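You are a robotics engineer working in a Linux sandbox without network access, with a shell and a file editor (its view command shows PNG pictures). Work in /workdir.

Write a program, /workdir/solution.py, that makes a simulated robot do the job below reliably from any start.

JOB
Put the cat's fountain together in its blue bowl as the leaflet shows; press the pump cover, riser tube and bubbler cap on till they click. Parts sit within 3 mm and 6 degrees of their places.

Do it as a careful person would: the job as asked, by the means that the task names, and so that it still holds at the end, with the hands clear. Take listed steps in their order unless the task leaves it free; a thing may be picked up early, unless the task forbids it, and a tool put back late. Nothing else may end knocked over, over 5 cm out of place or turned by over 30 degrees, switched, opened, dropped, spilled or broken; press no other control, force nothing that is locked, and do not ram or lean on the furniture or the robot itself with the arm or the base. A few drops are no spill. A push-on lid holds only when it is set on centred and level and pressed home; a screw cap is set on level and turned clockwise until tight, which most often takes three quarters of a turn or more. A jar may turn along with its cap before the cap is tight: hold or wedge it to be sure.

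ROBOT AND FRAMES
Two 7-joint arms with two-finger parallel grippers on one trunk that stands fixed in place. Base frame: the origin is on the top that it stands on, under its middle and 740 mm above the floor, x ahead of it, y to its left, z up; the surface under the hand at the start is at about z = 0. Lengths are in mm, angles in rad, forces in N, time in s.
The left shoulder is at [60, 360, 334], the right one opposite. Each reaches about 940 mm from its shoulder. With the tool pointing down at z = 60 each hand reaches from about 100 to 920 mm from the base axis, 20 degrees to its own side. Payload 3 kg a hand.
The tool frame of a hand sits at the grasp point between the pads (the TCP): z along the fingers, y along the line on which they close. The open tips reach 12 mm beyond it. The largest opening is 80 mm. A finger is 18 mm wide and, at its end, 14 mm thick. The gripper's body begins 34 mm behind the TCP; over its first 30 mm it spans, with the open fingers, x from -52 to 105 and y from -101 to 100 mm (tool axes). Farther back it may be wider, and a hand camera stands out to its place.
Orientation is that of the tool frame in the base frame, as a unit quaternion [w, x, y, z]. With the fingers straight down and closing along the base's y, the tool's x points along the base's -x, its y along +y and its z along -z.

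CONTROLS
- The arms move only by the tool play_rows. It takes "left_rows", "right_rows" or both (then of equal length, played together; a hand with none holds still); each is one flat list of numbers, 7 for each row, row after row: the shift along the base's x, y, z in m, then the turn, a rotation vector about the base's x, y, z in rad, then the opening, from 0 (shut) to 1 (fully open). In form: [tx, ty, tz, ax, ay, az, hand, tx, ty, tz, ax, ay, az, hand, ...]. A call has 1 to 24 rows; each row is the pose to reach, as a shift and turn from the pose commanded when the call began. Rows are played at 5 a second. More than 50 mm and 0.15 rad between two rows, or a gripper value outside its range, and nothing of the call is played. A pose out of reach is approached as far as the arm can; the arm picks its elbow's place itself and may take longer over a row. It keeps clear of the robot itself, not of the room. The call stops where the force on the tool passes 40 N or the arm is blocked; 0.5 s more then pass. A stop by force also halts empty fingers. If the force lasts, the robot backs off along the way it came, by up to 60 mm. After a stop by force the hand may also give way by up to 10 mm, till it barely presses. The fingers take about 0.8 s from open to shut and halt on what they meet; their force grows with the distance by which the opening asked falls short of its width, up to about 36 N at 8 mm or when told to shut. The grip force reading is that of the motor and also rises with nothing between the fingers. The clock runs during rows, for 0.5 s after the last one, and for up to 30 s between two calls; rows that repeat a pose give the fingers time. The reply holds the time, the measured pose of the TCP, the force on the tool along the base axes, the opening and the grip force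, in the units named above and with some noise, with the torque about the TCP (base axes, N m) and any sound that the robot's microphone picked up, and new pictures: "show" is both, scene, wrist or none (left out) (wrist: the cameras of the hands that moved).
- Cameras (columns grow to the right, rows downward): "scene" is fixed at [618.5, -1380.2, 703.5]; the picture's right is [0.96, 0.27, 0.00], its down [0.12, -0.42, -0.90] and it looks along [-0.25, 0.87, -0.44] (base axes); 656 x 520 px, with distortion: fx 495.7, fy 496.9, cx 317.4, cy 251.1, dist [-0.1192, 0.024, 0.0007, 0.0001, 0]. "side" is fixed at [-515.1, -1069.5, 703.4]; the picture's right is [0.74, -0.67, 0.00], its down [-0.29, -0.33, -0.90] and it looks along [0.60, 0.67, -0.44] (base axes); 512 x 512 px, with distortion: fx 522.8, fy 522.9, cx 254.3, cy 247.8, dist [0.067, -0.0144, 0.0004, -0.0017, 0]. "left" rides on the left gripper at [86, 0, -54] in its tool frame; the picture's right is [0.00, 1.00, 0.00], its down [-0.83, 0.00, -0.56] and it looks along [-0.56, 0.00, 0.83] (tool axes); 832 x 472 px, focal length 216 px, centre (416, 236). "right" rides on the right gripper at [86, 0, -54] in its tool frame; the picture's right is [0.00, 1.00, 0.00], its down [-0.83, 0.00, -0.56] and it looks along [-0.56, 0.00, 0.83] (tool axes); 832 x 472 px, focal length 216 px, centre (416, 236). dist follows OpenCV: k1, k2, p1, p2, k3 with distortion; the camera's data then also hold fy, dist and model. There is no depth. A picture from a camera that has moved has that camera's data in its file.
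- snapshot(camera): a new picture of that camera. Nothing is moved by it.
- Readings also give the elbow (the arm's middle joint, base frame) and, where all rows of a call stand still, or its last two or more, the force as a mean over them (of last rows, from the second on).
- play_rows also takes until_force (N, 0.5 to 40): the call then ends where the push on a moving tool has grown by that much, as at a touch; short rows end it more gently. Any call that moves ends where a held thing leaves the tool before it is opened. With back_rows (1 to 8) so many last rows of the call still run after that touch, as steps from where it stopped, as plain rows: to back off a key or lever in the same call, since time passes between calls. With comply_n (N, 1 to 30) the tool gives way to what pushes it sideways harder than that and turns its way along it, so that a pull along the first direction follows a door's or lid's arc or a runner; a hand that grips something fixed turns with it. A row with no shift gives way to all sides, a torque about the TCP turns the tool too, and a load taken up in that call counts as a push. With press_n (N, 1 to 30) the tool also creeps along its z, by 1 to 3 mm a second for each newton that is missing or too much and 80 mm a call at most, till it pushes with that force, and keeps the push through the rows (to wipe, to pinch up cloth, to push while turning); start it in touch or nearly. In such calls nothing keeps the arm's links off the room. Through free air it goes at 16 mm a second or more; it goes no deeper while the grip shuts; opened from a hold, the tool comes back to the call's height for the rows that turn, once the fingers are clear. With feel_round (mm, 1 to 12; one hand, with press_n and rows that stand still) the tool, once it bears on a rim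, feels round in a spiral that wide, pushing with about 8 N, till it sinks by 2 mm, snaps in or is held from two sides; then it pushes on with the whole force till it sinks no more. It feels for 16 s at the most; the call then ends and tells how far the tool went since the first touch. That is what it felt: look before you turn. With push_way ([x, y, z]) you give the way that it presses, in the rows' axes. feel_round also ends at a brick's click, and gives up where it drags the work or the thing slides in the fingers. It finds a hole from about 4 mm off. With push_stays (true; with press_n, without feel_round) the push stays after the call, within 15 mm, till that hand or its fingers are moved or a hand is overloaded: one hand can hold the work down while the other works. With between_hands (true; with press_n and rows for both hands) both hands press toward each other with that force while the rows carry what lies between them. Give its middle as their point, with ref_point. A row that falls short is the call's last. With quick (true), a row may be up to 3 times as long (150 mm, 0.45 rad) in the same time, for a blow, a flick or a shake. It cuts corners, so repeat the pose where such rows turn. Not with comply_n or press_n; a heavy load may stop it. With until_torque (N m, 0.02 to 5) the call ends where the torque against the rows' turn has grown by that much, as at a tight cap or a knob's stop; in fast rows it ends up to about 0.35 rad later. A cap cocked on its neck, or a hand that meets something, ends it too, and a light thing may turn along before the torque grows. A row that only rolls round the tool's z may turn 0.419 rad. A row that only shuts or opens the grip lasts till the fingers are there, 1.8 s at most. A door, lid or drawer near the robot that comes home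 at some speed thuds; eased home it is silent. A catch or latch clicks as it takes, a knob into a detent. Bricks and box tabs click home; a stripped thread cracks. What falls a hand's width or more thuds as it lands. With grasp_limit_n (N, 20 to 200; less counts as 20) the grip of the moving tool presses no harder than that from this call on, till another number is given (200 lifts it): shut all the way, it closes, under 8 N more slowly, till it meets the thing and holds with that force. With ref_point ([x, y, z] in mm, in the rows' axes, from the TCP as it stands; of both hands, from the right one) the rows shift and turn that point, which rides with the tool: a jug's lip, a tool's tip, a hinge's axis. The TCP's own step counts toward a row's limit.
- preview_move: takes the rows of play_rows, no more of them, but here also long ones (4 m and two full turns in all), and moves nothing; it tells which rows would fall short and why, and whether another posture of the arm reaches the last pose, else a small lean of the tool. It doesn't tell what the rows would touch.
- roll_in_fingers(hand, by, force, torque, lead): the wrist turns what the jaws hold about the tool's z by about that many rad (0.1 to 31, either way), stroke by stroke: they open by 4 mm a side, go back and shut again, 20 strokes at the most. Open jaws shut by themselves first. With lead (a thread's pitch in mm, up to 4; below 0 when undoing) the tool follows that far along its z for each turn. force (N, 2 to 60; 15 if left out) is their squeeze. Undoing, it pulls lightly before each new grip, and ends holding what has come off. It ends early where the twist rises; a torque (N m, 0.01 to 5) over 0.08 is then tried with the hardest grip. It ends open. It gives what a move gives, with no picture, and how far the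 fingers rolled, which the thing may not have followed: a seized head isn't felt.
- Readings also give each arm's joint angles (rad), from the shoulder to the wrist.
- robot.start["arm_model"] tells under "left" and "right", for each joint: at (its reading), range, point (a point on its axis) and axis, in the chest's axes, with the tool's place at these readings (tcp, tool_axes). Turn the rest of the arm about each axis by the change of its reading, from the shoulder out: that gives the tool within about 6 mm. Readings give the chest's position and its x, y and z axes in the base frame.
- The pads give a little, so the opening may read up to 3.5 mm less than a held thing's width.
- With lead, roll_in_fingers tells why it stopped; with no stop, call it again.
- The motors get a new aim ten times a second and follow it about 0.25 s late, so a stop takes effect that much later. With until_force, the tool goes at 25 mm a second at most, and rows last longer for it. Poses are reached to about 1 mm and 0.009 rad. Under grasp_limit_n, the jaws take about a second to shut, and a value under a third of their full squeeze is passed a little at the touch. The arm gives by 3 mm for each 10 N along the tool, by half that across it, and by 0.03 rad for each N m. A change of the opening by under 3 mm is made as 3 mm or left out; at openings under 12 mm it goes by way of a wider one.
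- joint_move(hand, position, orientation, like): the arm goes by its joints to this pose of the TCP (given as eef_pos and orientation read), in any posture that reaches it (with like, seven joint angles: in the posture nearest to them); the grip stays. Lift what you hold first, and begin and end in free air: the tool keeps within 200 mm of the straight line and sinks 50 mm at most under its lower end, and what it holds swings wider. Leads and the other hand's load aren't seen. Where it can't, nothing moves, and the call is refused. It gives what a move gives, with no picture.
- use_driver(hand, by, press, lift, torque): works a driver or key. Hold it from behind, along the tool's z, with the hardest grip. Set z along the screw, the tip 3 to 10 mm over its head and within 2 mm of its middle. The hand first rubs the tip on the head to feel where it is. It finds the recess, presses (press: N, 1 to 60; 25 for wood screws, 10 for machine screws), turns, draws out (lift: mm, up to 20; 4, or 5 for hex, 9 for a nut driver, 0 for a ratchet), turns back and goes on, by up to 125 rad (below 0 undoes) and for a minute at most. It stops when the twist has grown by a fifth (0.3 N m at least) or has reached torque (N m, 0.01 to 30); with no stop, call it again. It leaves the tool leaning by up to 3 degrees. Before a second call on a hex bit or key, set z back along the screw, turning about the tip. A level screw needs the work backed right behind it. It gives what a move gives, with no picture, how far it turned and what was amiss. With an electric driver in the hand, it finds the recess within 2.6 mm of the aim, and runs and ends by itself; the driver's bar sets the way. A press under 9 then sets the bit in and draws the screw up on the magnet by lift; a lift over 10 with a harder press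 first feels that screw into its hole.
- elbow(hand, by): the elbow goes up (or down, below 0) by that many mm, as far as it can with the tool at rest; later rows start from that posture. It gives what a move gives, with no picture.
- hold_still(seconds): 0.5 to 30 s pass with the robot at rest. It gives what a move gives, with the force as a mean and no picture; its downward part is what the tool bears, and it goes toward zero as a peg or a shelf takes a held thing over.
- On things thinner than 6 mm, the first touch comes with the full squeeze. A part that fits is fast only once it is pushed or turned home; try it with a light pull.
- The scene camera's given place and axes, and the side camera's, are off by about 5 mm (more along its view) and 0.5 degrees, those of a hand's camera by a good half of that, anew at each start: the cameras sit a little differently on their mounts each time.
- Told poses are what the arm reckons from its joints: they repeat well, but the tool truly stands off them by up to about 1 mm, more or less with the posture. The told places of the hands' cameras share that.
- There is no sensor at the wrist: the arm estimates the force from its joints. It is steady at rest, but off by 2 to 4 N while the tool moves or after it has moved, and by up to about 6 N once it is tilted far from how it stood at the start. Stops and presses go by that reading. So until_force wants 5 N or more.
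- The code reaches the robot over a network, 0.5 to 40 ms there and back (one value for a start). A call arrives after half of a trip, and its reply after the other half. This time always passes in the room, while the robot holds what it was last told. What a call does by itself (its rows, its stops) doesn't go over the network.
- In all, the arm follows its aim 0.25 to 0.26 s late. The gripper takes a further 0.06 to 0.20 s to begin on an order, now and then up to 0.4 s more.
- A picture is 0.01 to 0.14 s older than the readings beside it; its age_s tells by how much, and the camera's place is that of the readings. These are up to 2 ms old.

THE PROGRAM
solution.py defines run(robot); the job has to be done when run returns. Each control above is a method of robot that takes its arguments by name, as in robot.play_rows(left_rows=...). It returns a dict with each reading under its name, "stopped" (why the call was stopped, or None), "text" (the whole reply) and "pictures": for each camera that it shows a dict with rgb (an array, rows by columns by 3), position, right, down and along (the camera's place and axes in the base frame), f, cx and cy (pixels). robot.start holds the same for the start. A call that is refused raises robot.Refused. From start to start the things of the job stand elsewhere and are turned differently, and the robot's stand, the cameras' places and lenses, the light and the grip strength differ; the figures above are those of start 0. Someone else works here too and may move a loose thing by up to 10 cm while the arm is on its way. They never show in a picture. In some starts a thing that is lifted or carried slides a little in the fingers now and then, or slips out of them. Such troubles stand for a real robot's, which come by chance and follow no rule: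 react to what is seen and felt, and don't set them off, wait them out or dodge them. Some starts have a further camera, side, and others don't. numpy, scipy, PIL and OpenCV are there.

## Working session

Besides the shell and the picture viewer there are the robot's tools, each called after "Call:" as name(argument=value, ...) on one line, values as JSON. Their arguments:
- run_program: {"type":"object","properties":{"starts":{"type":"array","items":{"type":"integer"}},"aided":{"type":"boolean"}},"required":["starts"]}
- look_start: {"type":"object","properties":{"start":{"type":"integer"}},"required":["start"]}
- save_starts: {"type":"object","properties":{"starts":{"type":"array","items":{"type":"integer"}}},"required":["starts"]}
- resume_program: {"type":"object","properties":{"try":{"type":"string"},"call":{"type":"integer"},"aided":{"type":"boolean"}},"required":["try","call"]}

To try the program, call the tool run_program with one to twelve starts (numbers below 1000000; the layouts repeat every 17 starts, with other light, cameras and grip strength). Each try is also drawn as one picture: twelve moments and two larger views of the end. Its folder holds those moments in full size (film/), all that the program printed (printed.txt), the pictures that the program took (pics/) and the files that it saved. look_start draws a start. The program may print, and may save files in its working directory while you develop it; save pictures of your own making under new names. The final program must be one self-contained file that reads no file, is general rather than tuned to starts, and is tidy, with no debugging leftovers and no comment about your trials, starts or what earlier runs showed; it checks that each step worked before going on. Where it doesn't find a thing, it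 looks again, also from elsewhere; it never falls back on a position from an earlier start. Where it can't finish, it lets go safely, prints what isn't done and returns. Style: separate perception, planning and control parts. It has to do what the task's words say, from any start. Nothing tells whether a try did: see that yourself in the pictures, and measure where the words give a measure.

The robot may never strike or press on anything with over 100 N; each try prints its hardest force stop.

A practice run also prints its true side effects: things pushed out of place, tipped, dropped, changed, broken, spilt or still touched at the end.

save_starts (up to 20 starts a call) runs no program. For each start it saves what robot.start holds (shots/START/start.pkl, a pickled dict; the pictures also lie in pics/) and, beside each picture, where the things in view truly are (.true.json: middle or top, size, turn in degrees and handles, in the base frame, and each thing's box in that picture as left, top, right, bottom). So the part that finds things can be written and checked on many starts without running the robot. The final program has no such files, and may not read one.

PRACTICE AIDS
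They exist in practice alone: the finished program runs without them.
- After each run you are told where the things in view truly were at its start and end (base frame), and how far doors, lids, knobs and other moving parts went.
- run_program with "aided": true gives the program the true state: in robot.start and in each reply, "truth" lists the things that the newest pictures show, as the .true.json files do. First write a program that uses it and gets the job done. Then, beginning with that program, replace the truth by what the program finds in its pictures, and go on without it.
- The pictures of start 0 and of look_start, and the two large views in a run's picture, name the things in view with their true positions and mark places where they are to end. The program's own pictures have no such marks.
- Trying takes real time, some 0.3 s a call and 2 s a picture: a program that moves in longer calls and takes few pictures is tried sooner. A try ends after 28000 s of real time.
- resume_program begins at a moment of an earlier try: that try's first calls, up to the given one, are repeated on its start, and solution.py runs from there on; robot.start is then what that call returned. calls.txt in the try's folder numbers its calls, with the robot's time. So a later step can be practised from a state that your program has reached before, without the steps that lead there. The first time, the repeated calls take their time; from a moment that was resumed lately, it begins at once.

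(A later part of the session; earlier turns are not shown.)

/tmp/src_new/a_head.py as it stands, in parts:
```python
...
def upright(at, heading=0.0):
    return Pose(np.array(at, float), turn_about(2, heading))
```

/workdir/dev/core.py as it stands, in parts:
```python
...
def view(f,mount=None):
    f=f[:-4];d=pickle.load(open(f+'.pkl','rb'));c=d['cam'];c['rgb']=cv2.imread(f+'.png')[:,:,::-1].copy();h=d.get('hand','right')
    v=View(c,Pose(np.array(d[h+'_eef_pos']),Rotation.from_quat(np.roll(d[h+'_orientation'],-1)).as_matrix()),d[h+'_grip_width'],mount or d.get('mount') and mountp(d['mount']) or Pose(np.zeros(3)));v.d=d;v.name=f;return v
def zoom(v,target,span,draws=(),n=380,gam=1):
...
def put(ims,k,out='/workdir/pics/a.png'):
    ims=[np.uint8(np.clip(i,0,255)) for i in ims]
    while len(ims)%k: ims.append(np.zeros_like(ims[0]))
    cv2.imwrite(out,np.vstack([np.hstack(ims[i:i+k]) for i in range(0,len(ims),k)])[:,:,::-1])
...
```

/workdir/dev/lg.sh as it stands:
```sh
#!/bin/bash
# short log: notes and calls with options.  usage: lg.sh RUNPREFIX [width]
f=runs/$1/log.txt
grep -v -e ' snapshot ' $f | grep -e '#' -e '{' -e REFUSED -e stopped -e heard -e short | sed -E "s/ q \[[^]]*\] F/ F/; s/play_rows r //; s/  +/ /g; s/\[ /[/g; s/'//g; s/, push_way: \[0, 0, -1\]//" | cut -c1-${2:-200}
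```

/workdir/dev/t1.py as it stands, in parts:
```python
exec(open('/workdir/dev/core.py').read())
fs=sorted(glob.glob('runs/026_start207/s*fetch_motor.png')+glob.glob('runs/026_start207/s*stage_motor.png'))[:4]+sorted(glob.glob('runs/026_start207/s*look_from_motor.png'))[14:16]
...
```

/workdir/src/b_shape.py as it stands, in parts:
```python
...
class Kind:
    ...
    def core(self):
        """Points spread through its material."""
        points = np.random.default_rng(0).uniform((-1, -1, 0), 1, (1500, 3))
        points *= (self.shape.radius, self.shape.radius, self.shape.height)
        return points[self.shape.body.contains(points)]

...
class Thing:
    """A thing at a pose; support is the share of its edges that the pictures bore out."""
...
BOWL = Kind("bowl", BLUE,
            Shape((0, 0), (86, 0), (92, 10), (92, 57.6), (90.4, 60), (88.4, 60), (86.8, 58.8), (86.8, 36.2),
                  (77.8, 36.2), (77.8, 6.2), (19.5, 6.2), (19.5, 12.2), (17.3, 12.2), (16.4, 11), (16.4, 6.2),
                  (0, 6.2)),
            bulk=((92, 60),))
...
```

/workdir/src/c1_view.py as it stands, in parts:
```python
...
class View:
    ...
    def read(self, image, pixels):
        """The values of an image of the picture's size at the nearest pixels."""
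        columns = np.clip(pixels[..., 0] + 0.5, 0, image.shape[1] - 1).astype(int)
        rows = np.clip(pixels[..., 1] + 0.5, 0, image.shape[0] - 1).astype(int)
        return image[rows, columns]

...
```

Call:
run_program(starts=[427,428,429,430,431,432,433,434,435,436,437,438])

```text
start 427: the program ran to its end; ended at 407 s after 273 calls; force stops 0; side effects: none; picture: runs/048_start427/film.png
truly, at the start (base frame, mm): fountain bowl middle [315.0, -393.0, 30.0], turned -88.0 degrees; pump motor middle [181.0, -273.0, 11.0], turned -121.0 degrees; impeller middle [155.0, -458.0, 18.0], turned -99.0 degrees; foam sleeve middle [184.0, -546.0, 13.0], turned -89.0 degrees; filter holder middle [375.0, -610.0, 11.0], turned -65.0 degrees; charcoal cartridge middle [134.0, -624.0, 8.0], turned -85.0 degrees; charcoal cartridge middle [216.0, -806.0, 8.0], turned -73.0 degrees; drinking disc middle [396.0, -162.0, 11.0], turned -95.0 degrees; spout cup middle [254.0, -111.0, 14.0], turned -111.0 degrees; pump cover middle [250.0, -196.0, 15.0], turned -86.0 degrees; riser tube middle [232.0, -709.0, 35.0], turned -71.0 degrees; bubbler cap middle [186.0, -713.0, 8.0], turned -102.0 degrees; white clothespin middle [235.0, -35.0, 8.0], turned 14.0 degrees; impeller stand middle [155.0, -458.0, 6.0], turned -99.0 degrees
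truly, at the end (base frame, mm): fountain bowl middle [315.0, -394.0, 30.0], turned -88.0 degrees; pump motor middle [315.0, -393.0, 17.0], turned -113.0 degrees; impeller middle [316.0, -393.0, 25.0], turned 75.0 degrees; foam sleeve middle [315.0, -394.0, 19.0], turned -45.0 degrees; filter holder middle [315.0, -394.0, 47.0], turned -89.0 degrees; charcoal cartridge middle [316.0, -448.0, 47.0], turned 0.0 degrees; charcoal cartridge middle [314.0, -339.0, 47.0], turned -82.0 degrees; drinking disc middle [315.0, -393.0, 65.0], turned -99.0 degrees; spout cup middle [316.0, -393.0, 90.0], turned 85.0 degrees; pump cover middle [315.0, -393.0, 39.0], turned -160.0 degrees; riser tube middle [315.0, -393.0, 78.0], turned -175.0 degrees; bubbler cap middle [315.0, -393.0, 113.0], turned -145.0 degrees; yellow t-shirt middle [416.0, 211.0, 2.0], its own corners (two of the hem, then the upper outer ends) [[166.0, 348.0, 2.0], [207.0, 17.0, 2.0], [561.0, -26.0, 3.0], [499.0, 475.0, 3.0]], the middle of its top edge [617.0, 235.0, 2.0], 100% lying open; fountain leaflet middle [604.0, -450.0, 133.0], turned -90.0 degrees; impeller stand middle [155.0, -458.0, 6.0], turned -99.0 degrees; folded blue t-shirt middle [448.0, 622.0, 31.0], turned -89.0 degrees
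The fountain is assembled.
real 465 s, robot 407 s

start 428: the program ran to its end; ended at 537 s after 358 calls; force stops 0; side effects: none; picture: runs/048_start428/film.png
truly, at the start (base frame, mm): fountain bowl middle [283.0, -348.0, 30.0], turned -91.0 degrees; impeller middle [147.0, -453.0, 18.0], turned -83.0 degrees; foam sleeve middle [225.0, -563.0, 13.0], turned -90.0 degrees; filter holder middle [375.0, -560.0, 11.0], turned -65.0 degrees; charcoal cartridge middle [154.0, -559.0, 8.0], turned -70.0 degrees; charcoal cartridge middle [204.0, -673.0, 8.0], turned -73.0 degrees; drinking disc middle [397.0, -120.0, 11.0], turned -97.0 degrees; spout cup middle [138.0, -138.0, 14.0], turned -116.0 degrees; pump cover middle [265.0, -123.0, 15.0], turned -103.0 degrees; riser tube middle [330.0, -722.0, 35.0], turned -93.0 degrees; bubbler cap middle [217.0, -738.0, 8.0], turned -74.0 degrees; fountain leaflet middle [603.0, -408.0, 133.0], turned -90.0 degrees; impeller stand middle [147.0, -453.0, 6.0], turned -83.0 degrees; white clothespin middle [235.0, 15.0, 8.0], turned 14.0 degrees
truly, at the end (base frame, mm): fountain bowl middle [289.0, -352.0, 30.0], turned -92.0 degrees; foam sleeve middle [289.0, -352.0, 19.0], turned -72.0 degrees; filter holder middle [289.0, -352.0, 47.0], turned 90.0 degrees; charcoal cartridge middle [289.0, -408.0, 47.0], turned -36.0 degrees; charcoal cartridge middle [290.0, -297.0, 47.0], turned -67.0 degrees; drinking disc middle [289.0, -352.0, 65.0], turned -66.0 degrees; spout cup middle [289.0, -352.0, 90.0], turned 139.0 degrees; pump cover middle [290.0, -352.0, 39.0], turned -134.0 degrees; riser tube middle [290.0, -352.0, 78.0], turned 161.0 degrees; bubbler cap middle [290.0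, -352.0, 113.0], turned -119.0 degrees; yellow t-shirt middle [416.0, 261.0, 2.0], its own corners (two of the hem, then the upper outer ends) [[166.0, 398.0, 2.0], [207.0, 67.0, 2.0], [561.0, 24.0, 3.0], [499.0, 525.0, 3.0]], the middle of its top edge [617.0, 285.0, 2.0], 100% lying open; impeller stand middle [147.0, -453.0, 6.0], turned -83.0 degrees; fountain leaflet middle [603.0, -408.0, 133.0], turned -90.0 degrees; white clothespin middle [235.0, 15.0, 8.0], turned 14.0 degrees; folded blue t-shirt middle [448.0, 672.0, 31.0], turned -89.0 degrees; folded green t-shirt middle [446.0, 675.0, 10.0], turned -91.0 degrees
The fountain is assembled.
real 622 s, robot 537 s

start 429: the simulator could not run this start; take another

start 430: the program ran to its end; ended at 459 s after 300 calls; force stops 0; side effects: none; picture: runs/048_start430/film.png
truly, at the start (base frame, mm): fountain bowl middle [310.0, -350.0, 30.0], turned -90.0 degrees; pump motor middle [180.0, -285.0, 11.0], turned -86.0 degrees; impeller middle [154.0, -489.0, 18.0], turned -73.0 degrees; foam sleeve middle [195.0, -562.0, 13.0], turned -85.0 degrees; filter holder middle [375.0, -560.0, 11.0], turned -65.0 degrees; charcoal cartridge middle [218.0, -635.0, 8.0], turned -81.0 degrees; charcoal cartridge middle [192.0, -708.0, 8.0], turned -84.0 degrees; drinking disc middle [370.0, -134.0, 11.0], turned -92.0 degrees; spout cup middle [106.0, -156.0, 14.0], turned -111.0 degrees; pump cover middle [228.0, -172.0, 15.0], turned -71.0 degrees; riser tube middle [429.0, -715.0, 35.0], turned -114.0 degrees; bubbler cap middle [388.0, -757.0, 8.0], turned -81.0 degrees; fountain leaflet middle [603.0, -378.0, 133.0], turned -90.0 degrees; impeller stand middle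 [154.0, -489.0, 6.0], turned -73.0 degrees; white clothespin middle [235.0, 15.0, 8.0], turned 14.0 degrees
truly, at the end (base frame, mm): fountain bowl middle [374.0, -370.0, 30.0], turned -90.0 degrees; foam sleeve middle [373.0, -370.0, 19.0], turned 105.0 degrees; filter holder middle [374.0, -370.0, 47.0], turned 89.0 degrees; charcoal cartridge middle [373.0, -425.0, 47.0], turned 29.0 degrees; charcoal cartridge middle [374.0, -316.0, 47.0], turned 150.0 degrees; drinking disc middle [375.0, -371.0, 65.0], turned 129.0 degrees; spout cup middle [375.0, -371.0, 90.0], turned -51.0 degrees; pump cover middle [375.0, -370.0, 39.0], turned -24.0 degrees; riser tube middle [375.0, -371.0, 78.0], turned -83.0 degrees; bubbler cap middle [375.0, -371.0, 113.0], turned -65.0 degrees; yellow t-shirt middle [416.0, 261.0, 2.0], its own corners (two of the hem, then the upper outer ends) [[166.0, 398.0, 2.0], [207.0, 67.0, 2.0], [561.0, 24.0, 3.0], [499.0, 525.0, 3.0]], the middle of its top edge [617.0, 285.0, 2.0], 100% lying open; impeller stand middle [154.0, -488.0, 6.0], turned -73.0 degrees; white clothespin middle [235.0, 15.0, 8.0], turned 14.0 degrees; fountain leaflet middle [603.0, -378.0, 133.0], turned -90.0 degrees; folded blue t-shirt middle [448.0, 672.0, 31.0], turned -89.0 degrees; folded green t-shirt middle [446.0, 675.0, 10.0], turned -91.0 degrees
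pump motor: the bowl is not where it was seen
The fountain is assembled.
real 532 s, robot 459 s

start 431: the program ran to its end; ended at 391 s after 278 calls; force stops 0; side effects: none; picture: runs/048_start431/film.png
truly, at the start (base frame, mm): fountain bowl middle [311.0, -349.0, 30.0], turned -90.0 degrees; pump motor middle [268.0, -153.0, 11.0], turned -87.0 degrees; impeller middle [167.0, -494.0, 18.0], turned -110.0 degrees; foam sleeve middle [213.0, -579.0, 13.0], turned -87.0 degrees; filter holder middle [375.0, -560.0, 11.0], turned -65.0 degrees; charcoal cartridge middle [129.0, -559.0, 8.0], turned -75.0 degrees; charcoal cartridge middle [177.0, -726.0, 8.0], turned -99.0 degrees; drinking disc middle [394.0, -135.0, 11.0], turned -94.0 degrees; spout cup middle [141.0, -66.0, 14.0], turned -77.0 degrees; pump cover middle [151.0, -191.0, 15.0], turned -125.0 degrees; riser tube middle [402.0, -712.0, 35.0], turned -120.0 degrees; bubbler cap middle [205.0, -779.0, 8.0], turned -102.0 degrees; fountain leaflet middle [607.0, -278.0, 133.0], turned -90.0 degrees; yellow t-shirt middle [416.0, 261.0, 2.0], its own corners (two of the hem, then the upper outer ends) [[166.0, 398.0, 2.0], [207.0, 67.0, 2.0], [561.0, 24.0, 3.0], [499.0, 525.0, 3.0]], the middle of its top edge [617.0, 285.0, 2.0], 100% lying open; white clothespin middle [235.0, 15.0, 8.0], turned 14.0 degrees
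truly, at the end (base frame, mm): fountain bowl middle [311.0, -349.0, 30.0], turned -90.0 degrees; impeller middle [312.0, -349.0, 25.0], turned -32.0 degrees; foam sleeve middle [309.0, -349.0, 19.0], turned -29.0 degrees; filter holder middle [311.0, -349.0, 47.0], turned -90.0 degrees; charcoal cartridge middle [311.0, -404.0, 47.0], turned -25.0 degrees; charcoal cartridge middle [311.0, -294.0, 47.0], turned -94.0 degrees; drinking disc middle [311.0, -349.0, 65.0], turned -80.0 degrees; spout cup middle [312.0, -349.0, 90.0], turned 119.0 degrees; riser tube middle [311.0, -349.0, 78.0], turned 133.0 degrees; bubbler cap middle [311.0, -349.0, 113.0], turned -148.0 degrees; yellow t-shirt middle [416.0, 261.0, 2.0], its own corners (two of the hem, then the upper outer ends) [[166.0, 398.0, 2.0], [207.0, 67.0, 2.0], [561.0, 24.0, 3.0], [499.0, 525.0, 3.0]], the middle of its top edge [617.0, 285.0, 2.0], 100% lying open; impeller stand middle [167.0, -494.0, 6.0], turned -110.0 degrees; white clothespin middle [235.0, 15.0, 8.0], turned 14.0 degrees; folded blue t-shirt middle [448.0, 672.0, 31.0], turned -89.0 degrees; folded green t-shirt middle [446.0, 675.0, 10.0], turned -91.0 degrees
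bubbler cap: it is not where it was seen
The fountain is assembled.
real 470 s, robot 391 s

start 432: the program ran to its end; ended at 465 s after 312 calls; force stops 1, the hardest at 40 N; side effects: none; picture: runs/048_start432/film.png
truly, at the start (base frame, mm): fountain bowl middle [310.0, -350.0, 30.0], turned -90.0 degrees; pump motor middle [148.0, -236.0, 11.0], turned -108.0 degrees; impeller middle [172.0, -438.0, 18.0], turned -122.0 degrees; foam sleeve middle [218.0, -574.0, 13.0], turned -89.0 degrees; filter holder middle [375.0, -560.0, 11.0], turned -65.0 degrees; charcoal cartridge middle [140.0, -526.0, 8.0], turned -83.0 degrees; charcoal cartridge middle [123.0, -706.0, 8.0], turned -99.0 degrees; drinking disc middle [366.0, -132.0, 11.0], turned -90.0 degrees; spout cup middle [100.0, -112.0, 14.0], turned -55.0 degrees; pump cover middle [215.0, -175.0, 15.0], turned -100.0 degrees; riser tube middle [240.0, -703.0, 35.0], turned -64.0 degrees; bubbler cap middle [384.0, -754.0, 8.0], turned -74.0 degrees; fountain leaflet middle [604.0, -400.0, 133.0], turned -90.0 degrees; white clothespin middle [235.0, 15.0, 8.0], turned 14.0 degrees
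truly, at the end (base frame, mm): fountain bowl middle [310.0, -350.0, 30.0], turned -90.0 degrees; pump motor middle [310.0, -350.0, 17.0], turned -119.0 degrees; impeller middle [311.0, -350.0, 25.0], turned 24.0 degrees; foam sleeve middle [309.0, -349.0, 19.0], turned -29.0 degrees; filter holder middle [310.0, -350.0, 47.0], turned -90.0 degrees; charcoal cartridge middle [310.0, -295.0, 47.0], turned 146.0 degrees; charcoal cartridge middle [310.0, -406.0, 47.0], turned 41.0 degrees; drinking disc middle [310.0, -350.0, 65.0], turned -90.0 degrees; spout cup middle [311.0, -351.0, 90.0], turned 5.0 degrees; pump cover middle [310.0, -350.0, 39.0], turned -175.0 degrees; riser tube middle [310.0, -350.0, 78.0], turned -155.0 degrees; bubbler cap middle [310.0, -350.0, 113.0], turned -164.0 degrees; yellow t-shirt middle [416.0, 261.0, 2.0], its own corners (two of the hem, then the upper outer ends) [[166.0, 398.0, 2.0], [207.0, 67.0, 2.0], [561.0, 24.0, 3.0], [500.0, 525.0, 3.0]], the middle of its top edge [618.0, 285.0, 2.0], 100% lying open; impeller stand middle [172.0, -438.0, 6.0], turned -122.0 degrees; white clothespin middle [235.0, 15.0, 8.0], turned 14.0 degrees; folded green t-shirt middle [447.0, 675.0, 10.0], turned -91.0 degrees
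The fountain is assembled.
real 524 s, robot 465 s

start 433: the program ran to its end; ended at 473 s after 313 calls; force stops 0; side effects: none; picture: runs/048_start433/film.png
truly, at the start (base frame, mm): fountain bowl middle [310.0, -450.0, 30.0], turned -90.0 degrees; pump motor middle [192.0, -302.0, 11.0], turned -80.0 degrees; impeller middle [157.0, -527.0, 18.0], turned -101.0 degrees; foam sleeve middle [170.0, -605.0, 13.0], turned -74.0 degrees; filter holder middle [375.0, -660.0, 11.0], turned -65.0 degrees; charcoal cartridge middle [158.0, -754.0, 8.0], turned -113.0 degrees; charcoal cartridge middle [154.0, -688.0, 8.0], turned -93.0 degrees; drinking disc middle [381.0, -233.0, 11.0], turned -88.0 degrees; spout cup middle [106.0, -207.0, 14.0], turned -96.0 degrees; pump cover middle [251.0, -292.0, 15.0], turned -63.0 degrees; riser tube middle [234.0, -746.0, 35.0], turned -58.0 degrees; bubbler cap middle [283.0, -852.0, 8.0], turned -98.0 degrees; impeller stand middle [157.0, -527.0, 6.0], turned -101.0 degrees; yellow t-shirt middle [416.0, 161.0, 2.0], its own corners (two of the hem, then the upper outer ends) [[166.0, 298.0, 2.0], [207.0, -33.0, 2.0], [561.0, -76.0, 3.0], [499.0, 425.0, 3.0]], the middle of its top edge [617.0, 185.0, 2.0], 100% lying open
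truly, at the end (base frame, mm): fountain bowl middle [310.0, -450.0, 30.0], turned -90.0 degrees; pump motor middle [310.0, -450.0, 17.0], turned -103.0 degrees; foam sleeve middle [310.0, -450.0, 19.0], turned -29.0 degrees; filter holder middle [310.0, -450.0, 47.0], turned -89.0 degrees; charcoal cartridge middle [309.0, -395.0, 47.0], turned -117.0 degrees; charcoal cartridge middle [311.0, -505.0, 47.0], turned 32.0 degrees; drinking disc middle [311.0, -450.0, 65.0], turned -163.0 degrees; spout cup middle [310.0, -450.0, 90.0], turned -170.0 degrees; pump cover middle [310.0, -450.0, 39.0], turned 12.0 degrees; riser tube middle [310.0, -450.0, 78.0], turned -163.0 degrees; bubbler cap middle [310.0, -450.0, 113.0], turned -173.0 degrees; yellow t-shirt middle [416.0, 161.0, 2.0], its own corners (two of the hem, then the upper outer ends) [[166.0, 298.0, 2.0], [207.0, -33.0, 2.0], [561.0, -76.0, 3.0], [499.0, 425.0, 3.0]], the middle of its top edge [617.0, 185.0, 2.0], 100% lying open; impeller stand middle [157.0, -527.0, 6.0], turned -101.0 degrees; fountain leaflet middle [604.0, -500.0, 133.0], turned -90.0 degrees; folded blue t-shirt middle [448.0, 572.0, 31.0], turned -89.0 degrees; folded green t-shirt middle [446.0, 575.0, 10.0], turned -91.0 degrees
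pump motor: it slipped out of the fingers
The fountain is assembled.
real 533 s, robot 473 s

start 434: the program ran to its end; ended at 461 s after 307 calls; force stops 0; side effects: none; picture: runs/048_start434/film.png
truly, at the start (base frame, mm): fountain bowl middle [310.0, -350.0, 30.0], turned -90.0 degrees; pump motor middle [191.0, -205.0, 11.0], turned -91.0 degrees; impeller middle [134.0, -442.0, 18.0], turned -120.0 degrees; foam sleeve middle [201.0, -554.0, 13.0], turned -92.0 degrees; filter holder middle [375.0, -560.0, 11.0], turned -65.0 degrees; charcoal cartridge middle [94.0, -526.0, 8.0], turned -88.0 degrees; charcoal cartridge middle [172.0, -724.0, 8.0], turned -78.0 degrees; drinking disc middle [398.0, -126.0, 11.0], turned -91.0 degrees; spout cup middle [206.0, -83.0, 14.0], turned -106.0 degrees; pump cover middle [132.0, -228.0, 15.0], turned -78.0 degrees; riser tube middle [382.0, -728.0, 35.0], turned -85.0 degrees; bubbler cap middle [319.0, -799.0, 8.0], turned -90.0 degrees; fountain leaflet middle [604.0, -400.0, 133.0], turned -90.0 degrees
truly, at the end (base frame, mm): fountain bowl middle [310.0, -350.0, 30.0], turned -90.0 degrees; pump motor middle [311.0, -350.0, 17.0], turned -150.0 degrees; foam sleeve middle [310.0, -350.0, 19.0], turned -56.0 degrees; filter holder middle [310.0, -350.0, 47.0], turned -90.0 degrees; charcoal cartridge middle [310.0, -295.0, 47.0], turned 52.0 degrees; charcoal cartridge middle [311.0, -405.0, 47.0], turned 32.0 degrees; drinking disc middle [311.0, -350.0, 65.0], turned -77.0 degrees; spout cup middle [311.0, -349.0, 90.0], turned 134.0 degrees; pump cover middle [311.0, -350.0, 39.0], turned -80.0 degrees; riser tube middle [311.0, -350.0, 78.0], turned -177.0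 degrees; bubbler cap middle [311.0, -350.0, 113.0], turned -135.0 degrees; yellow t-shirt middle [416.0, 261.0, 2.0], its own corners (two of the hem, then the upper outer ends) [[166.0, 398.0, 2.0], [207.0, 67.0, 2.0], [561.0, 24.0, 3.0], [499.0, 525.0, 3.0]], the middle of its top edge [617.0, 285.0, 2.0], 100% lying open; impeller stand middle [134.0, -442.0, 6.0], turned -120.0 degrees; fountain leaflet middle [604.0, -400.0, 133.0], turned -90.0 degrees; white clothespin middle [235.0, 15.0, 8.0], turned 14.0 degrees; folded blue t-shirt middle [448.0, 672.0, 31.0], turned -89.0 degrees
The fountain is assembled.
real 542 s, robot 461 s

start 435: the program ran to its end; ended at 407 s after 280 calls; force stops 0; side effects: none; picture: runs/048_start435/film.png
truly, at the start (base frame, mm): fountain bowl middle [355.0, -347.0, 30.0], turned -92.0 degrees; pump motor middle [135.0, -255.0, 11.0], turned -117.0 degrees; impeller middle [164.0, -478.0, 18.0], turned -110.0 degrees; foam sleeve middle [202.0, -559.0, 13.0], turned -99.0 degrees; filter holder middle [375.0, -560.0, 11.0], turned -65.0 degrees; charcoal cartridge middle [179.0, -629.0, 8.0], turned -100.0 degrees; charcoal cartridge middle [231.0, -727.0, 8.0], turned -112.0 degrees; drinking disc middle [395.0, -141.0, 11.0], turned -86.0 degrees; spout cup middle [152.0, -130.0, 14.0], turned -119.0 degrees; pump cover middle [239.0, -182.0, 15.0], turned -102.0 degrees; riser tube middle [338.0, -744.0, 35.0], turned -76.0 degrees; bubbler cap middle [348.0, -796.0, 8.0], turned -95.0 degrees; fountain leaflet middle [603.0, -388.0, 133.0], turned -90.0 degrees; yellow t-shirt middle [416.0, 261.0, 2.0], its own corners (two of the hem, then the upper outer ends) [[166.0, 398.0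, 2.0], [207.0, 67.0, 2.0], [561.0, 24.0, 3.0], [500.0, 525.0, 3.0]], the middle of its top edge [618.0, 285.0, 2.0], 100% lying open
truly, at the end (base frame, mm): fountain bowl middle [355.0, -347.0, 30.0], turned -92.0 degrees; impeller middle [355.0, -348.0, 25.0], turned -67.0 degrees; foam sleeve middle [355.0, -347.0, 19.0], turned 16.0 degrees; filter holder middle [355.0, -348.0, 47.0], turned 90.0 degrees; charcoal cartridge middle [355.0, -404.0, 47.0], turned 25.0 degrees; charcoal cartridge middle [355.0, -294.0, 47.0], turned 123.0 degrees; drinking disc middle [356.0, -348.0, 65.0], turned 124.0 degrees; spout cup middle [356.0, -348.0, 90.0], turned -149.0 degrees; riser tube middle [356.0, -348.0, 78.0], turned -76.0 degrees; bubbler cap middle [356.0, -348.0, 113.0], turned -64.0 degrees; yellow t-shirt middle [416.0, 261.0, 2.0], its own corners (two of the hem, then the upper outer ends) [[166.0, 398.0, 2.0], [207.0, 67.0, 2.0], [561.0, 24.0, 3.0], [500.0, 525.0, 3.0]], the middle of its top edge [618.0, 285.0, 2.0], 100% lying open; impeller stand middle [164.0, -478.0, 6.0], turned -110.0 degrees; white clothespin middle [235.0, 15.0, 8.0], turned 14.0 degrees; fountain leaflet middle [603.0, -388.0, 133.0], turned -90.0 degrees; folded blue t-shirt middle [448.0, 672.0, 31.0], turned -89.0 degrees; folded green t-shirt middle [447.0, 675.0, 10.0], turned -91.0 degrees
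The fountain is assembled.
real 503 s, robot 407 s

start 436: the program ran to its end; ended at 609 s after 431 calls; force stops 0; side effects: none; picture: runs/048_start436/film.png
truly, at the start (base frame, mm): fountain bowl middle [334.0, -395.0, 30.0], turned -87.0 degrees; pump motor middle [198.0, -351.0, 11.0], turned -105.0 degrees; impeller middle [189.0, -500.0, 18.0], turned -75.0 degrees; foam sleeve middle [211.0, -607.0, 13.0], turned -69.0 degrees; filter holder middle [375.0, -610.0, 11.0], turned -65.0 degrees; charcoal cartridge middle [118.0, -597.0, 8.0], turned -73.0 degrees; charcoal cartridge middle [173.0, -723.0, 8.0], turned -81.0 degrees; drinking disc middle [379.0, -168.0, 11.0], turned -98.0 degrees; spout cup middle [140.0, -215.0, 14.0], turned -54.0 degrees; pump cover middle [223.0, -204.0, 15.0], turned -63.0 degrees; riser tube middle [285.0, -761.0, 35.0], turned -67.0 degrees; bubbler cap middle [264.0, -843.0, 8.0], turned -94.0 degrees; yellow t-shirt middle [416.0, 211.0, 2.0], its own corners (two of the hem, then the upper outer ends) [[166.0, 348.0, 2.0], [207.0, 17.0, 2.0], [561.0, -26.0, 3.0], [499.0, 475.0, 3.0]], the middle of its top edge [617.0, 235.0, 2.0], 100% lying open; white clothespin middle [235.0, -35.0, 8.0], turned 14.0 degrees
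truly, at the end (base frame, mm): fountain bowl middle [334.0, -395.0, 30.0], turned -87.0 degrees; foam sleeve middle [334.0, -395.0, 19.0], turned -39.0 degrees; filter holder middle [334.0, -395.0, 47.0], turned -90.0 degrees; charcoal cartridge middle [335.0, -450.0, 47.0], turned 67.0 degrees; charcoal cartridge middle [334.0, -339.0, 47.0], turned -75.0 degrees; drinking disc middle [335.0, -395.0, 65.0], turned -98.0 degrees; spout cup middle [335.0, -395.0, 90.0], turned 81.0 degrees; pump cover middle [335.0, -395.0, 39.0], turned -139.0 degrees; riser tube middle [335.0, -395.0, 78.0], turned -169.0 degrees; bubbler cap middle [335.0, -395.0, 113.0], turned -154.0 degrees; yellow t-shirt middle [416.0, 211.0, 2.0], its own corners (two of the hem, then the upper outer ends) [[166.0, 348.0, 2.0], [207.0, 17.0, 2.0], [561.0, -26.0, 3.0], [499.0, 475.0, 3.0]], the middle of its top edge [617.0, 235.0, 2.0], 100% lying open; impeller stand middle [189.0, -500.0, 6.0], turned -75.0 degrees; fountain leaflet middle [605.0, -460.0, 133.0], turned -91.0 degrees; folded blue t-shirt middle [448.0, 622.0, 31.0], turned -89.0 degrees; folded green t-shirt middle [446.0, 625.0, 10.0], turned -91.0 degrees; red tin middle [250.0, 600.0, 18.0], turned -90.0 degrees
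spout cup: it is not where it was seen
spout cup: something is in the fingers' way
spout cup: the arm finds no way
spout cup: the arm finds no way
spout cup: the arm finds no way
spout cup: the arm finds no way
The fountain is assembled.
real 629 s, robot 609 s

start 437: the program ran to its end; ended at 1230 s after 857 calls; force stops 0; side effects: none; picture: runs/048_start437/film.png
truly, at the start (base frame, mm): fountain bowl middle [312.0, -346.0, 30.0], turned -89.0 degrees; pump motor middle [179.0, -295.0, 11.0], turned -69.0 degrees; impeller middle [197.0, -480.0, 18.0], turned -86.0 degrees; foam sleeve middle [225.0, -563.0, 13.0], turned -90.0 degrees; filter holder middle [375.0, -560.0, 11.0], turned -65.0 degrees; charcoal cartridge middle [143.0, -654.0, 8.0], turned -121.0 degrees; charcoal cartridge middle [175.0, -751.0, 8.0], turned -65.0 degrees; drinking disc middle [367.0, -126.0, 11.0], turned -91.0 degrees; spout cup middle [136.0, -82.0, 14.0], turned -105.0 degrees; pump cover middle [175.0, -227.0, 15.0], turned -98.0 degrees; riser tube middle [168.0, -581.0, 35.0], turned -80.0 degrees; bubbler cap middle [390.0, -725.0, 8.0], turned -87.0 degrees; fountain leaflet middle [604.0, -400.0, 133.0], turned -90.0 degrees; white clothespin middle [235.0, 15.0, 8.0], turned 14.0 degrees
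truly, at the end (base frame, mm): fountain bowl middle [374.0, -351.0, 30.0], turned -89.0 degrees; pump motor middle [375.0, -350.0, 17.0], turned 11.0 degrees; foam sleeve middle [375.0, -351.0, 19.0], turned 105.0 degrees; filter holder middle [374.0, -351.0, 47.0], turned -90.0 degrees; charcoal cartridge middle [374.0, -406.0, 47.0], turned 19.0 degrees; charcoal cartridge middle [373.0, -297.0, 47.0], turned -175.0 degrees; drinking disc middle [374.0, -352.0, 65.0], turned 121.0 degrees; spout cup middle [374.0, -352.0, 90.0], turned -86.0 degrees; pump cover middle [375.0, -351.0, 39.0], turned -114.0 degrees; riser tube middle [374.0, -352.0, 78.0], turned 115.0 degrees; bubbler cap middle [374.0, -353.0, 113.0], turned -75.0 degrees; yellow t-shirt middle [416.0, 261.0, 2.0], its own corners (two of the hem, then the upper outer ends) [[166.0, 398.0, 2.0], [207.0, 67.0, 2.0], [561.0, 24.0, 3.0], [499.0, 525.0, 3.0]], the middle of its top edge [617.0, 285.0, 2.0], 100% lying open; impeller stand middle [197.0, -480.0, 6.0], turned -86.0 degrees; fountain leaflet middle [604.0, -400.0, 133.0], turned -90.0 degrees; white clothespin middle [235.0, 15.0, 8.0], turned 14.0 degrees; folded blue t-shirt middle [448.0, 672.0, 31.0], turned -89.0 degrees
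pump motor: the bowl is not where it was seen
pump motor: it slipped out of the fingers
bubbler cap: it does not sit in its place
bubbler cap: it does not go into its seat
bubbler cap: it does not go into its seat
bubbler cap: it does not go into its seat
bubbler cap: it does not go into its seat
bubbler cap: it does not go into its seat
bubbler cap: it does not go into its seat
Not done: bubbler cap
real 4728 s, robot 1230 s

start 438: the program ran to its end; ended at 433 s after 300 calls; force stops 0; side effects: none; picture: runs/048_start438/film.png
truly, at the start (base frame, mm): fountain bowl middle [314.0, -348.0, 30.0], turned -89.0 degrees; pump motor middle [143.0, -249.0, 11.0], turned -121.0 degrees; impeller middle [221.0, -487.0, 18.0], turned -81.0 degrees; foam sleeve middle [225.0, -563.0, 13.0], turned -90.0 degrees; filter holder middle [375.0, -560.0, 11.0], turned -65.0 degrees; charcoal cartridge middle [146.0, -512.0, 8.0], turned -84.0 degrees; charcoal cartridge middle [183.0, -635.0, 8.0], turned -106.0 degrees; drinking disc middle [392.0, -137.0, 11.0], turned -100.0 degrees; spout cup middle [114.0, -116.0, 14.0], turned -102.0 degrees; pump cover middle [226.0, -116.0, 15.0], turned -88.0 degrees; riser tube middle [188.0, -726.0, 35.0], turned -110.0 degrees; bubbler cap middle [281.0, -782.0, 8.0], turned -96.0 degrees; fountain leaflet middle [604.0, -400.0, 133.0], turned -90.0 degrees; impeller stand middle [221.0, -487.0, 6.0], turned -81.0 degrees; white clothespin middle [235.0, 15.0, 8.0], turned 14.0 degrees
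truly, at the end (base frame, mm): fountain bowl middle [314.0, -348.0, 30.0], turned -89.0 degrees; pump motor middle [315.0, -347.0, 17.0], turned -129.0 degrees; foam sleeve middle [314.0, -349.0, 19.0], turned -28.0 degrees; filter holder middle [314.0, -347.0, 47.0], turned -90.0 degrees; charcoal cartridge middle [314.0, -292.0, 47.0], turned 40.0 degrees; charcoal cartridge middle [314.0, -402.0, 47.0], turned -12.0 degrees; drinking disc middle [315.0, -347.0, 65.0], turned -99.0 degrees; spout cup middle [315.0, -348.0, 90.0], turned 138.0 degrees; pump cover middle [315.0, -347.0, 39.0], turned -133.0 degrees; riser tube middle [315.0, -347.0, 78.0], turned -169.0 degrees; bubbler cap middle [315.0, -347.0, 113.0], turned -156.0 degrees; yellow t-shirt middle [416.0, 261.0, 2.0], its own corners (two of the hem, then the upper outer ends) [[166.0, 398.0, 2.0], [207.0, 67.0, 2.0], [561.0, 24.0, 3.0], [499.0, 525.0, 3.0]], the middle of its top edge [617.0, 285.0, 2.0], 100% lying open; impeller stand middle [221.0, -487.0, 6.0], turned -81.0 degrees; fountain leaflet middle [604.0, -400.0, 133.0], turned -90.0 degrees; white clothespin middle [235.0, 15.0, 8.0], turned 14.0 degrees; folded blue t-shirt middle [448.0, 672.0, 31.0], turned -89.0 degrees
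The fountain is assembled.
real 507 s, robot 433 s
```

```bash
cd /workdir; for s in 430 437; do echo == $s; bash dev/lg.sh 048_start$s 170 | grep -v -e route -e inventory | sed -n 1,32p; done
```

```text
== 430
 # calibrate [0.62 5.02 -2.07 -0.44 -0.85 0.89] bowl [317.1 -354.7 0. ] tilt0.0 s0.14
 # !!!!! TROUBLE the bowl is not where it was seen | last: bowl [317. -356.2 -8.6] tilt0.3 s0.13; bowl [320.5 -356.1 -5.8] tilt0.2 s0.16
 # calibrate [-0.19 2.24 -2.85 -0.09 0.37 -0.66] bowl [373.8 -370.3 0. ] tilt0.0 s0.68
 # fitting ===== motor [183.1 -284.9 -0. ] tilt0.0 s0.73 None
 # confirm motor [181. -285.3 -0. ] tilt0.0 s0.78 
 # staging lean -45 h 61 0 roll 0 put [204. -276. 0.] q [0.64 -0.06 0.15 2.95 -0.21 1.02 -0.08] [0.92 0.02 -0.58 2.93 0.3 0.97 0.06]
61 t 100.4 [180.8, -285.7, 27.8] F [-1.5, -1.4, 0.7] w 44.0 0.0 {until_force: 10} 
62 t 102.0 [180.8, -285.7, 27.8] F [-1.4, -1.5, 0.6] w 30.8 26.7 {grasp_limit_n: 40} 
 # watch_held motor in grip [1.01 0.39 -0.08] [-0.68 -0.16] s0.79 0.78
66 t 108.3 [203.7, -276.2, 38.2] F [0.7, -0.3, -1.5] w 30.8 26.6 {until_force: 10} 
67 t 110.0 [203.4, -276.0, 28.1] F [0.6, -0.8, 1.8] w 30.8 27.5 {until_force: 6} 
 # fitting ===== motor [203.8 -275.5 0. ] tilt0.0 s1.00 lean 0 h -150 165 roll 0 put [373. -370. 6.] q [0.59 0.18 0.17 2.91 2.67 -0.06 0.71] [-0.41 -0.07 0.42 2.99 0.13 0
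 # confirm motor [203. -276.1 -0. ] tilt0.0 s0.89 
76 t 122.3 [202.3, -274.7, 22.3] F [-0.8, 0.7, -1.0] w 43.6 0.2 {until_force: 10} 
77 t 123.3 [202.2, -274.6, 22.3] F [-0.8, 0.6, -1.0] w 31.2 27.0 {grasp_limit_n: 40} 
79 joint_move REFUSED it found no way there; nothing moved [-0.06 -0.2 0.86 2.95 1.95 0.27 -0.5 ]
 # watch_held motor in grip [0.97 -0.49 -0.23] [-0.19 0.16] s0.74 0.74
 # aim [374. -370.3 6. ] | bowl [374. -370.3 -0. ] tilt0.0 s0.73; bowl [374. -370.3 -0. ] tilt0.0 s0.73
86 t 139.2 [375.4, -371.0, 42.3] F [-1.3, 0.4, -2.4] w 30.8 27.3 {until_force: 10} 
 # watch_held motor in grip [0.68 -0.55 -0.16] [-0.23 0.14] s0.69 0.69
 # aim [374.2 -370.3 6. ] | bowl [374.2 -370.3 0. ] tilt0.0 s0.67; bowl [374.2 -370.3 0. ] tilt0.0 s0.67
89 t 142.3 [374.5, -370.2, 27.8] F [-2.2, 0.2, 1.3] w 30.8 27.0 {until_force: 15} 
 # check_seated motor [374.2 -369.5 6. ] tilt0.4 s0.68; motor [374.6 -369.6 6.5] tilt0.6 s0.68 
 # fitting ===== impel [153.5 -489.4 4. ] tilt0.0 s0.70 lean 0 h 148 150 roll 0 put [374. -370. 12.] q [-1.06 0.13 0.34 2.93 2.7 -0.1 0.28] [-0.35 -0.11 0.36 2.99 0.15 0.
 # confirm impel [153.6 -488.3 4. ] tilt0.0 s0.75 
99 t 156.4 [154.2, -487.7, 33.7] F [-0.7, 0.6, -1.0] w 30.8 0.0 {until_force: 10} 
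100 t 157.3 [154.3, -487.7, 33.7] F [-0.7, 0.7, -1.1] w 18.0 26.8 {grasp_limit_n: 40} 
104 joint_move REFUSED it found no way there; nothing moved [-0.9 -0.02 0.68 2.9 1.02 0.03 -1.89]
 # watch_held impel in grip [1.16 -0.95 -0.38] [-0.8 0.81] s0.84 0.84
 # aim [374.2 -369.5 11.7] | bowl [374.1 -370.1 0.2] tilt0.0 s0.71; bowl [374.1 -370.1 0.2] tilt0.0 s0.71; motor [374.2 -369.5 6.2] tilt0.0 s0.68
109 t 170.9 [375.2, -369.7, 66.2] F [-0.9, 0.4, -1.6] w 18.0 26.5 {until_force: 10} 
 # watch_held impel in grip [1.4 -0.52 -0.46] [-1.11 0.28] s0.82 0.81
== 437
 # calibrate [0.18 6.22 -3.77 -0.77 0.43 -2.24] bowl [320.6 -336. 0. ] tilt0.0 s0.10
 # !!!!! TROUBLE the bowl is not where it was seen | last: bowl [321.4 -345.8 0.4] tilt0.7 s0.10; bowl [324.9 -333.7 -8.7] tilt0.4 s0.11
 # calibrate [-2.46 -1.44 -0.64 -0.32 0.35 -0.14] bowl [370.3 -351.2 0. ] tilt0.0 s0.64
 # fitting ===== motor [180.1 -295.6 -0. ] tilt0.0 s0.77 None
 # confirm motor [180.5 -295.8 -0. ] tilt0.0 s0.76 
 # staging lean 20 h -153 150 roll 0 put [225. -296. 0.] q [1.04 0.31 -0.64 2.71 -2.84 -0.55 -0.37] [0. 0.31 -0.01 2.7 -2.75 -0.47 0.13]
63 t 98.7 [182.1, -294.8, 24.7] F [0.6, -0.9, 0.1] w 44.0 0.0 {until_force: 10} 
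64 t 100.1 [182.2, -294.8, 24.9] F [0.5, -0.6, 0.8] w 30.8 23.9 {grasp_limit_n: 40} 
65 t 101.6 [192.9, -288.8, 69.4] F [1.6, -0.4, 1.1] w 0.0 18.6 stopped in row 6 (right hand): the held thing left the tool; the commanded pose is now the 
 # !!!!! TROUBLE it slipped out of the fingers | last: bowl [370.4 -351.3 0. ] tilt0.0 s0.72; bowl [370.4 -351.3 0. ] tilt0.0 s0.72
66 t 104.3 [194.1, -288.7, 108.6] F [-0.7, -0.5, -0.3] w 0.0 18.7 {until_force: 15} 
 # examine [185. -293. -0.] -> motor [185.2 -293.1 0. ] tilt0.0 s0.77 [185. -293. 11.] | motor 12s
 # fitting ===== motor [185.2 -293.1 0. ] tilt0.0 s0.77 None
 # confirm motor [184.7 -292.9 -0. ] tilt0.0 s0.75 
 # staging lean -45 h 12 90 roll 0 put [226. -276. 0.] q [1.21 -0.07 -0.88 2.94 0.05 1.03 0.1 ] [2.59 0.49 -1.43 3.01 0.13 0.78 -0.7 ]
95 t 149.8 [185.1, -292.9, 27.7] F [1.2, -2.2, 2.1] w 43.8 0.0 {until_force: 10} 
96 t 150.7 [185.1, -292.8, 27.8] F [2.3, -2.7, 1.6] w 30.8 24.3 {grasp_limit_n: 40} 
 # watch_held motor in grip [-0.63 -0.53 0.01] [-0.48 -0.3 ] s0.76 0.75
102 t 159.5 [225.6, -275.0, 38.8] F [2.4, 0.1, -1.5] w 30.8 24.2 {until_force: 10} 
103 t 161.5 [225.4, -274.7, 27.8] F [2.9, -0.1, -2.0] w 30.8 24.1 {until_force: 6} stopped in row 6 (right hand): the force on the tool changed by as much as was asked; t
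 # fitting ===== motor [226.1 -275.7 0. ] tilt0.0 s1.00 lean 0 h 165 180 roll 0 put [370. -352. 6.] q [0.44 0.2 0.25 2.86 2.62 -0.1 1.46] [-0.46 -0.09 0.55 3. 0.2 0.22 -3
 # confirm motor [225.4 -275.3 -0. ] tilt0.0 s0.85 
113 t 176.8 [226.7, -274.8, 22.4] F [0.7, 0.9, 1.2] w 44.0 0.3 {until_force: 10} 
114 t 178.2 [226.7, -274.8, 22.4] F [0.6, 1.0, 1.3] w 30.6 24.1 {grasp_limit_n: 40} 
119 joint_move REFUSED it found no way there; nothing moved [-0.66 0.01 0.85 2.9 1.03 -0. -1.74]
 # watch_held motor in grip [2.06 0.44 -0.6 ] [-0.03 0. ] s0.77 0.77
 # aim [370.2 -350.8 6.1] | bowl [370.2 -350.8 0.1] tilt0.0 s0.76; bowl [370.2 -350.8 0.1] tilt0.0 s0.76
124 t 195.2 [371.9, -350.5, 42.7] F [-1.4, 0.5, -1.3] w 30.6 24.1 {until_force: 10} 
 # watch_held motor in grip [1.83 0.43 -0.36] [-0.14 0.05] s0.66 0.66
 # aim [370.6 -351.4 6.1] | bowl [370.6 -351.4 0.1] tilt0.0 s0.68; bowl [370.6 -351.4 0.1] tilt0.0 s0.68
127 t 198.4 [372.2, -351.5, 28.3] F [0.4, 1.3, 2.4] w 30.6 24.0 {until_force: 15} stopped in row 7 (right hand): the force on the tool changed by as much as was asked; th
 # check_seated motor [370.5 -351.7 6.3] tilt0.2 s0.67; motor [370.6 -351.7 6.5] tilt0.3 s0.67 
```

```bash
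cd /workdir && sed -n 1,36p runs/048_start430/log.txt | grep -v route | cut -c1-150; cat > dev/v7.py <<'EOF'
exec(open('/workdir/dev/core.py').read())
ims=[]
for run in ('048_start430','048_start437'):
    fs=sorted(glob.glob('runs/%s/s0*.png'%run))[:9]
    for f in fs[1:3]+fs[3:9]:
        v=view(f); ims.append(zoom(v,(335,-355,30),330,[Thing(BOWL,upright((310,-350,0)))],n=190)); cv2.putText(ims[-1],f.split('/')[-1][:4],(3,14),0,.5,(255,255,0))
put(ims,8)
EOF
python3 dev/v7.py
```

```text
1 joint_move l t 2.4 [525.0, 152.9, 307.5] q [0.5, -0.09, -0.06, 2.24, -0.12, 0.98, 0.54] F [-0.3, -1.2, 2.5] w 80.0 0.0   
2 joint_move l t 4.0 [400.1, 299.7, 250.1] q [0.47, -0.54, -0.31, 2.81, -0.21, 0.86, 0.34] F [-0.7, 0.0, 0.3] w 80.0 0.1   
3 joint_move r t 6.5 [193.3, -684.2, 187.5] q [-1.36, -0.04, 0.3, 2.49, -0.24, 1.24, -0.3] F [0.5, 1.3, -1.9] w 80.0 0.1   
4 snapshot s004_look_from_motor
5 joint_move r t 8.0 [360.2, -710.6, 187.4] q [-0.9, 0.17, 0.21, 2.25, -0.54, 1.18, -0.59] F [0.9, -1.7, -1.3] w 80.0 0.0   
6 snapshot s006_look_from_motor
7 joint_move r t 9.7 [360.7, -424.5, 187.4] q [-0.6, -0.12, 0.42, 2.58, -0.0, 1.26, -0.09] F [0.8, -0.3, -2.4] w 80.0 0.1   
8 snapshot s008_look_from_motor
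9 joint_move r t 11.9 [361.1, -120.6, 188.0] q [-0.2, 0.06, 0.74, 2.4, 0.26, 1.23, 0.38] F [0.8, -0.3, -0.6] w 80.0 0.1   
10 snapshot s010_look_from_motor
11 joint_move r t 14.0 [183.4, -46.7, 187.5] q [0.13, -0.07, 1.02, 2.49, 0.16, 1.28, 0.07] F [-0.4, -1.5, -1.1] w 80.0 0.0   
12 snapshot s012_look_from_motor
13 joint_move r t 16.9 [332.4, -4.1, 173.3] q [-0.21, -0.06, 1.04, 2.6, 1.06, 0.63, 0.23] F [0.6, 1.4, -1.8] w 80.0 0.1   
14 joint_move r t 19.0 [433.4, -248.7, 147.2] q [-0.61, -0.05, 1.14, 2.7, 1.98, -0.01, 0.38] F [-1.4, 1.9, -1.7] w 80.0 0.1   
15 joint_move r t 20.6 [308.1, -350.0, 95.7] q [-0.78, 0.21, 0.97, 2.69, 2.64, -0.37, 0.61] F [-1.3, 1.0, -1.1] w 80.0 0.0   
16 snapshot s016_look_from_motor
17 joint_move r t 23.3 [308.2, -349.9, 96.1] q [-0.83, 0.22, 1.02, 2.69, 2.62, -0.38, -0.76] F [-1.2, 0.4, -0.8] w 80.0 0.1   
18 snapshot s018_look_from_motor
19 joint_move r t 27.7 [308.0, -350.1, 95.9] q [-0.66, 0.19, 0.82, 2.67, 2.74, -0.37, 1.89] F [-1.5, 0.3, -1.1] w 80.0 0.1   
20 snapshot s020_look_from_motor
21 joint_move r t 30.5 [368.5, -347.3, 96.1] q [-0.5, 0.31, 0.65, 2.48, 2.71, -0.46, 0.49] F [-2.3, 0.2, -1.9] w 80.0 0.1   
22 snapshot s022_look_from_motor
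   # calibrate [ 0.62  5.02 -2.07 -0.44 -0.85  0.89] bowl [ 317.1 -354.7    0. ] tilt0.0 s0.14
   # !!!!! TROUBLE the bowl is not where it was seen | last: bowl [ 317.  -356.2   -8.6] tilt0.3 s0.13; bowl [ 320.5 -356.1   -5.8] tilt0.2 s0.16
23 joint_move l t 32.7 [399.8, 300.1, 249.7] q [0.46, -0.54, -0.31, 2.81, -0.21, 0.86, 0.34] F [-1.1, -1.2, 0.0] w 80.0 0.0   
```

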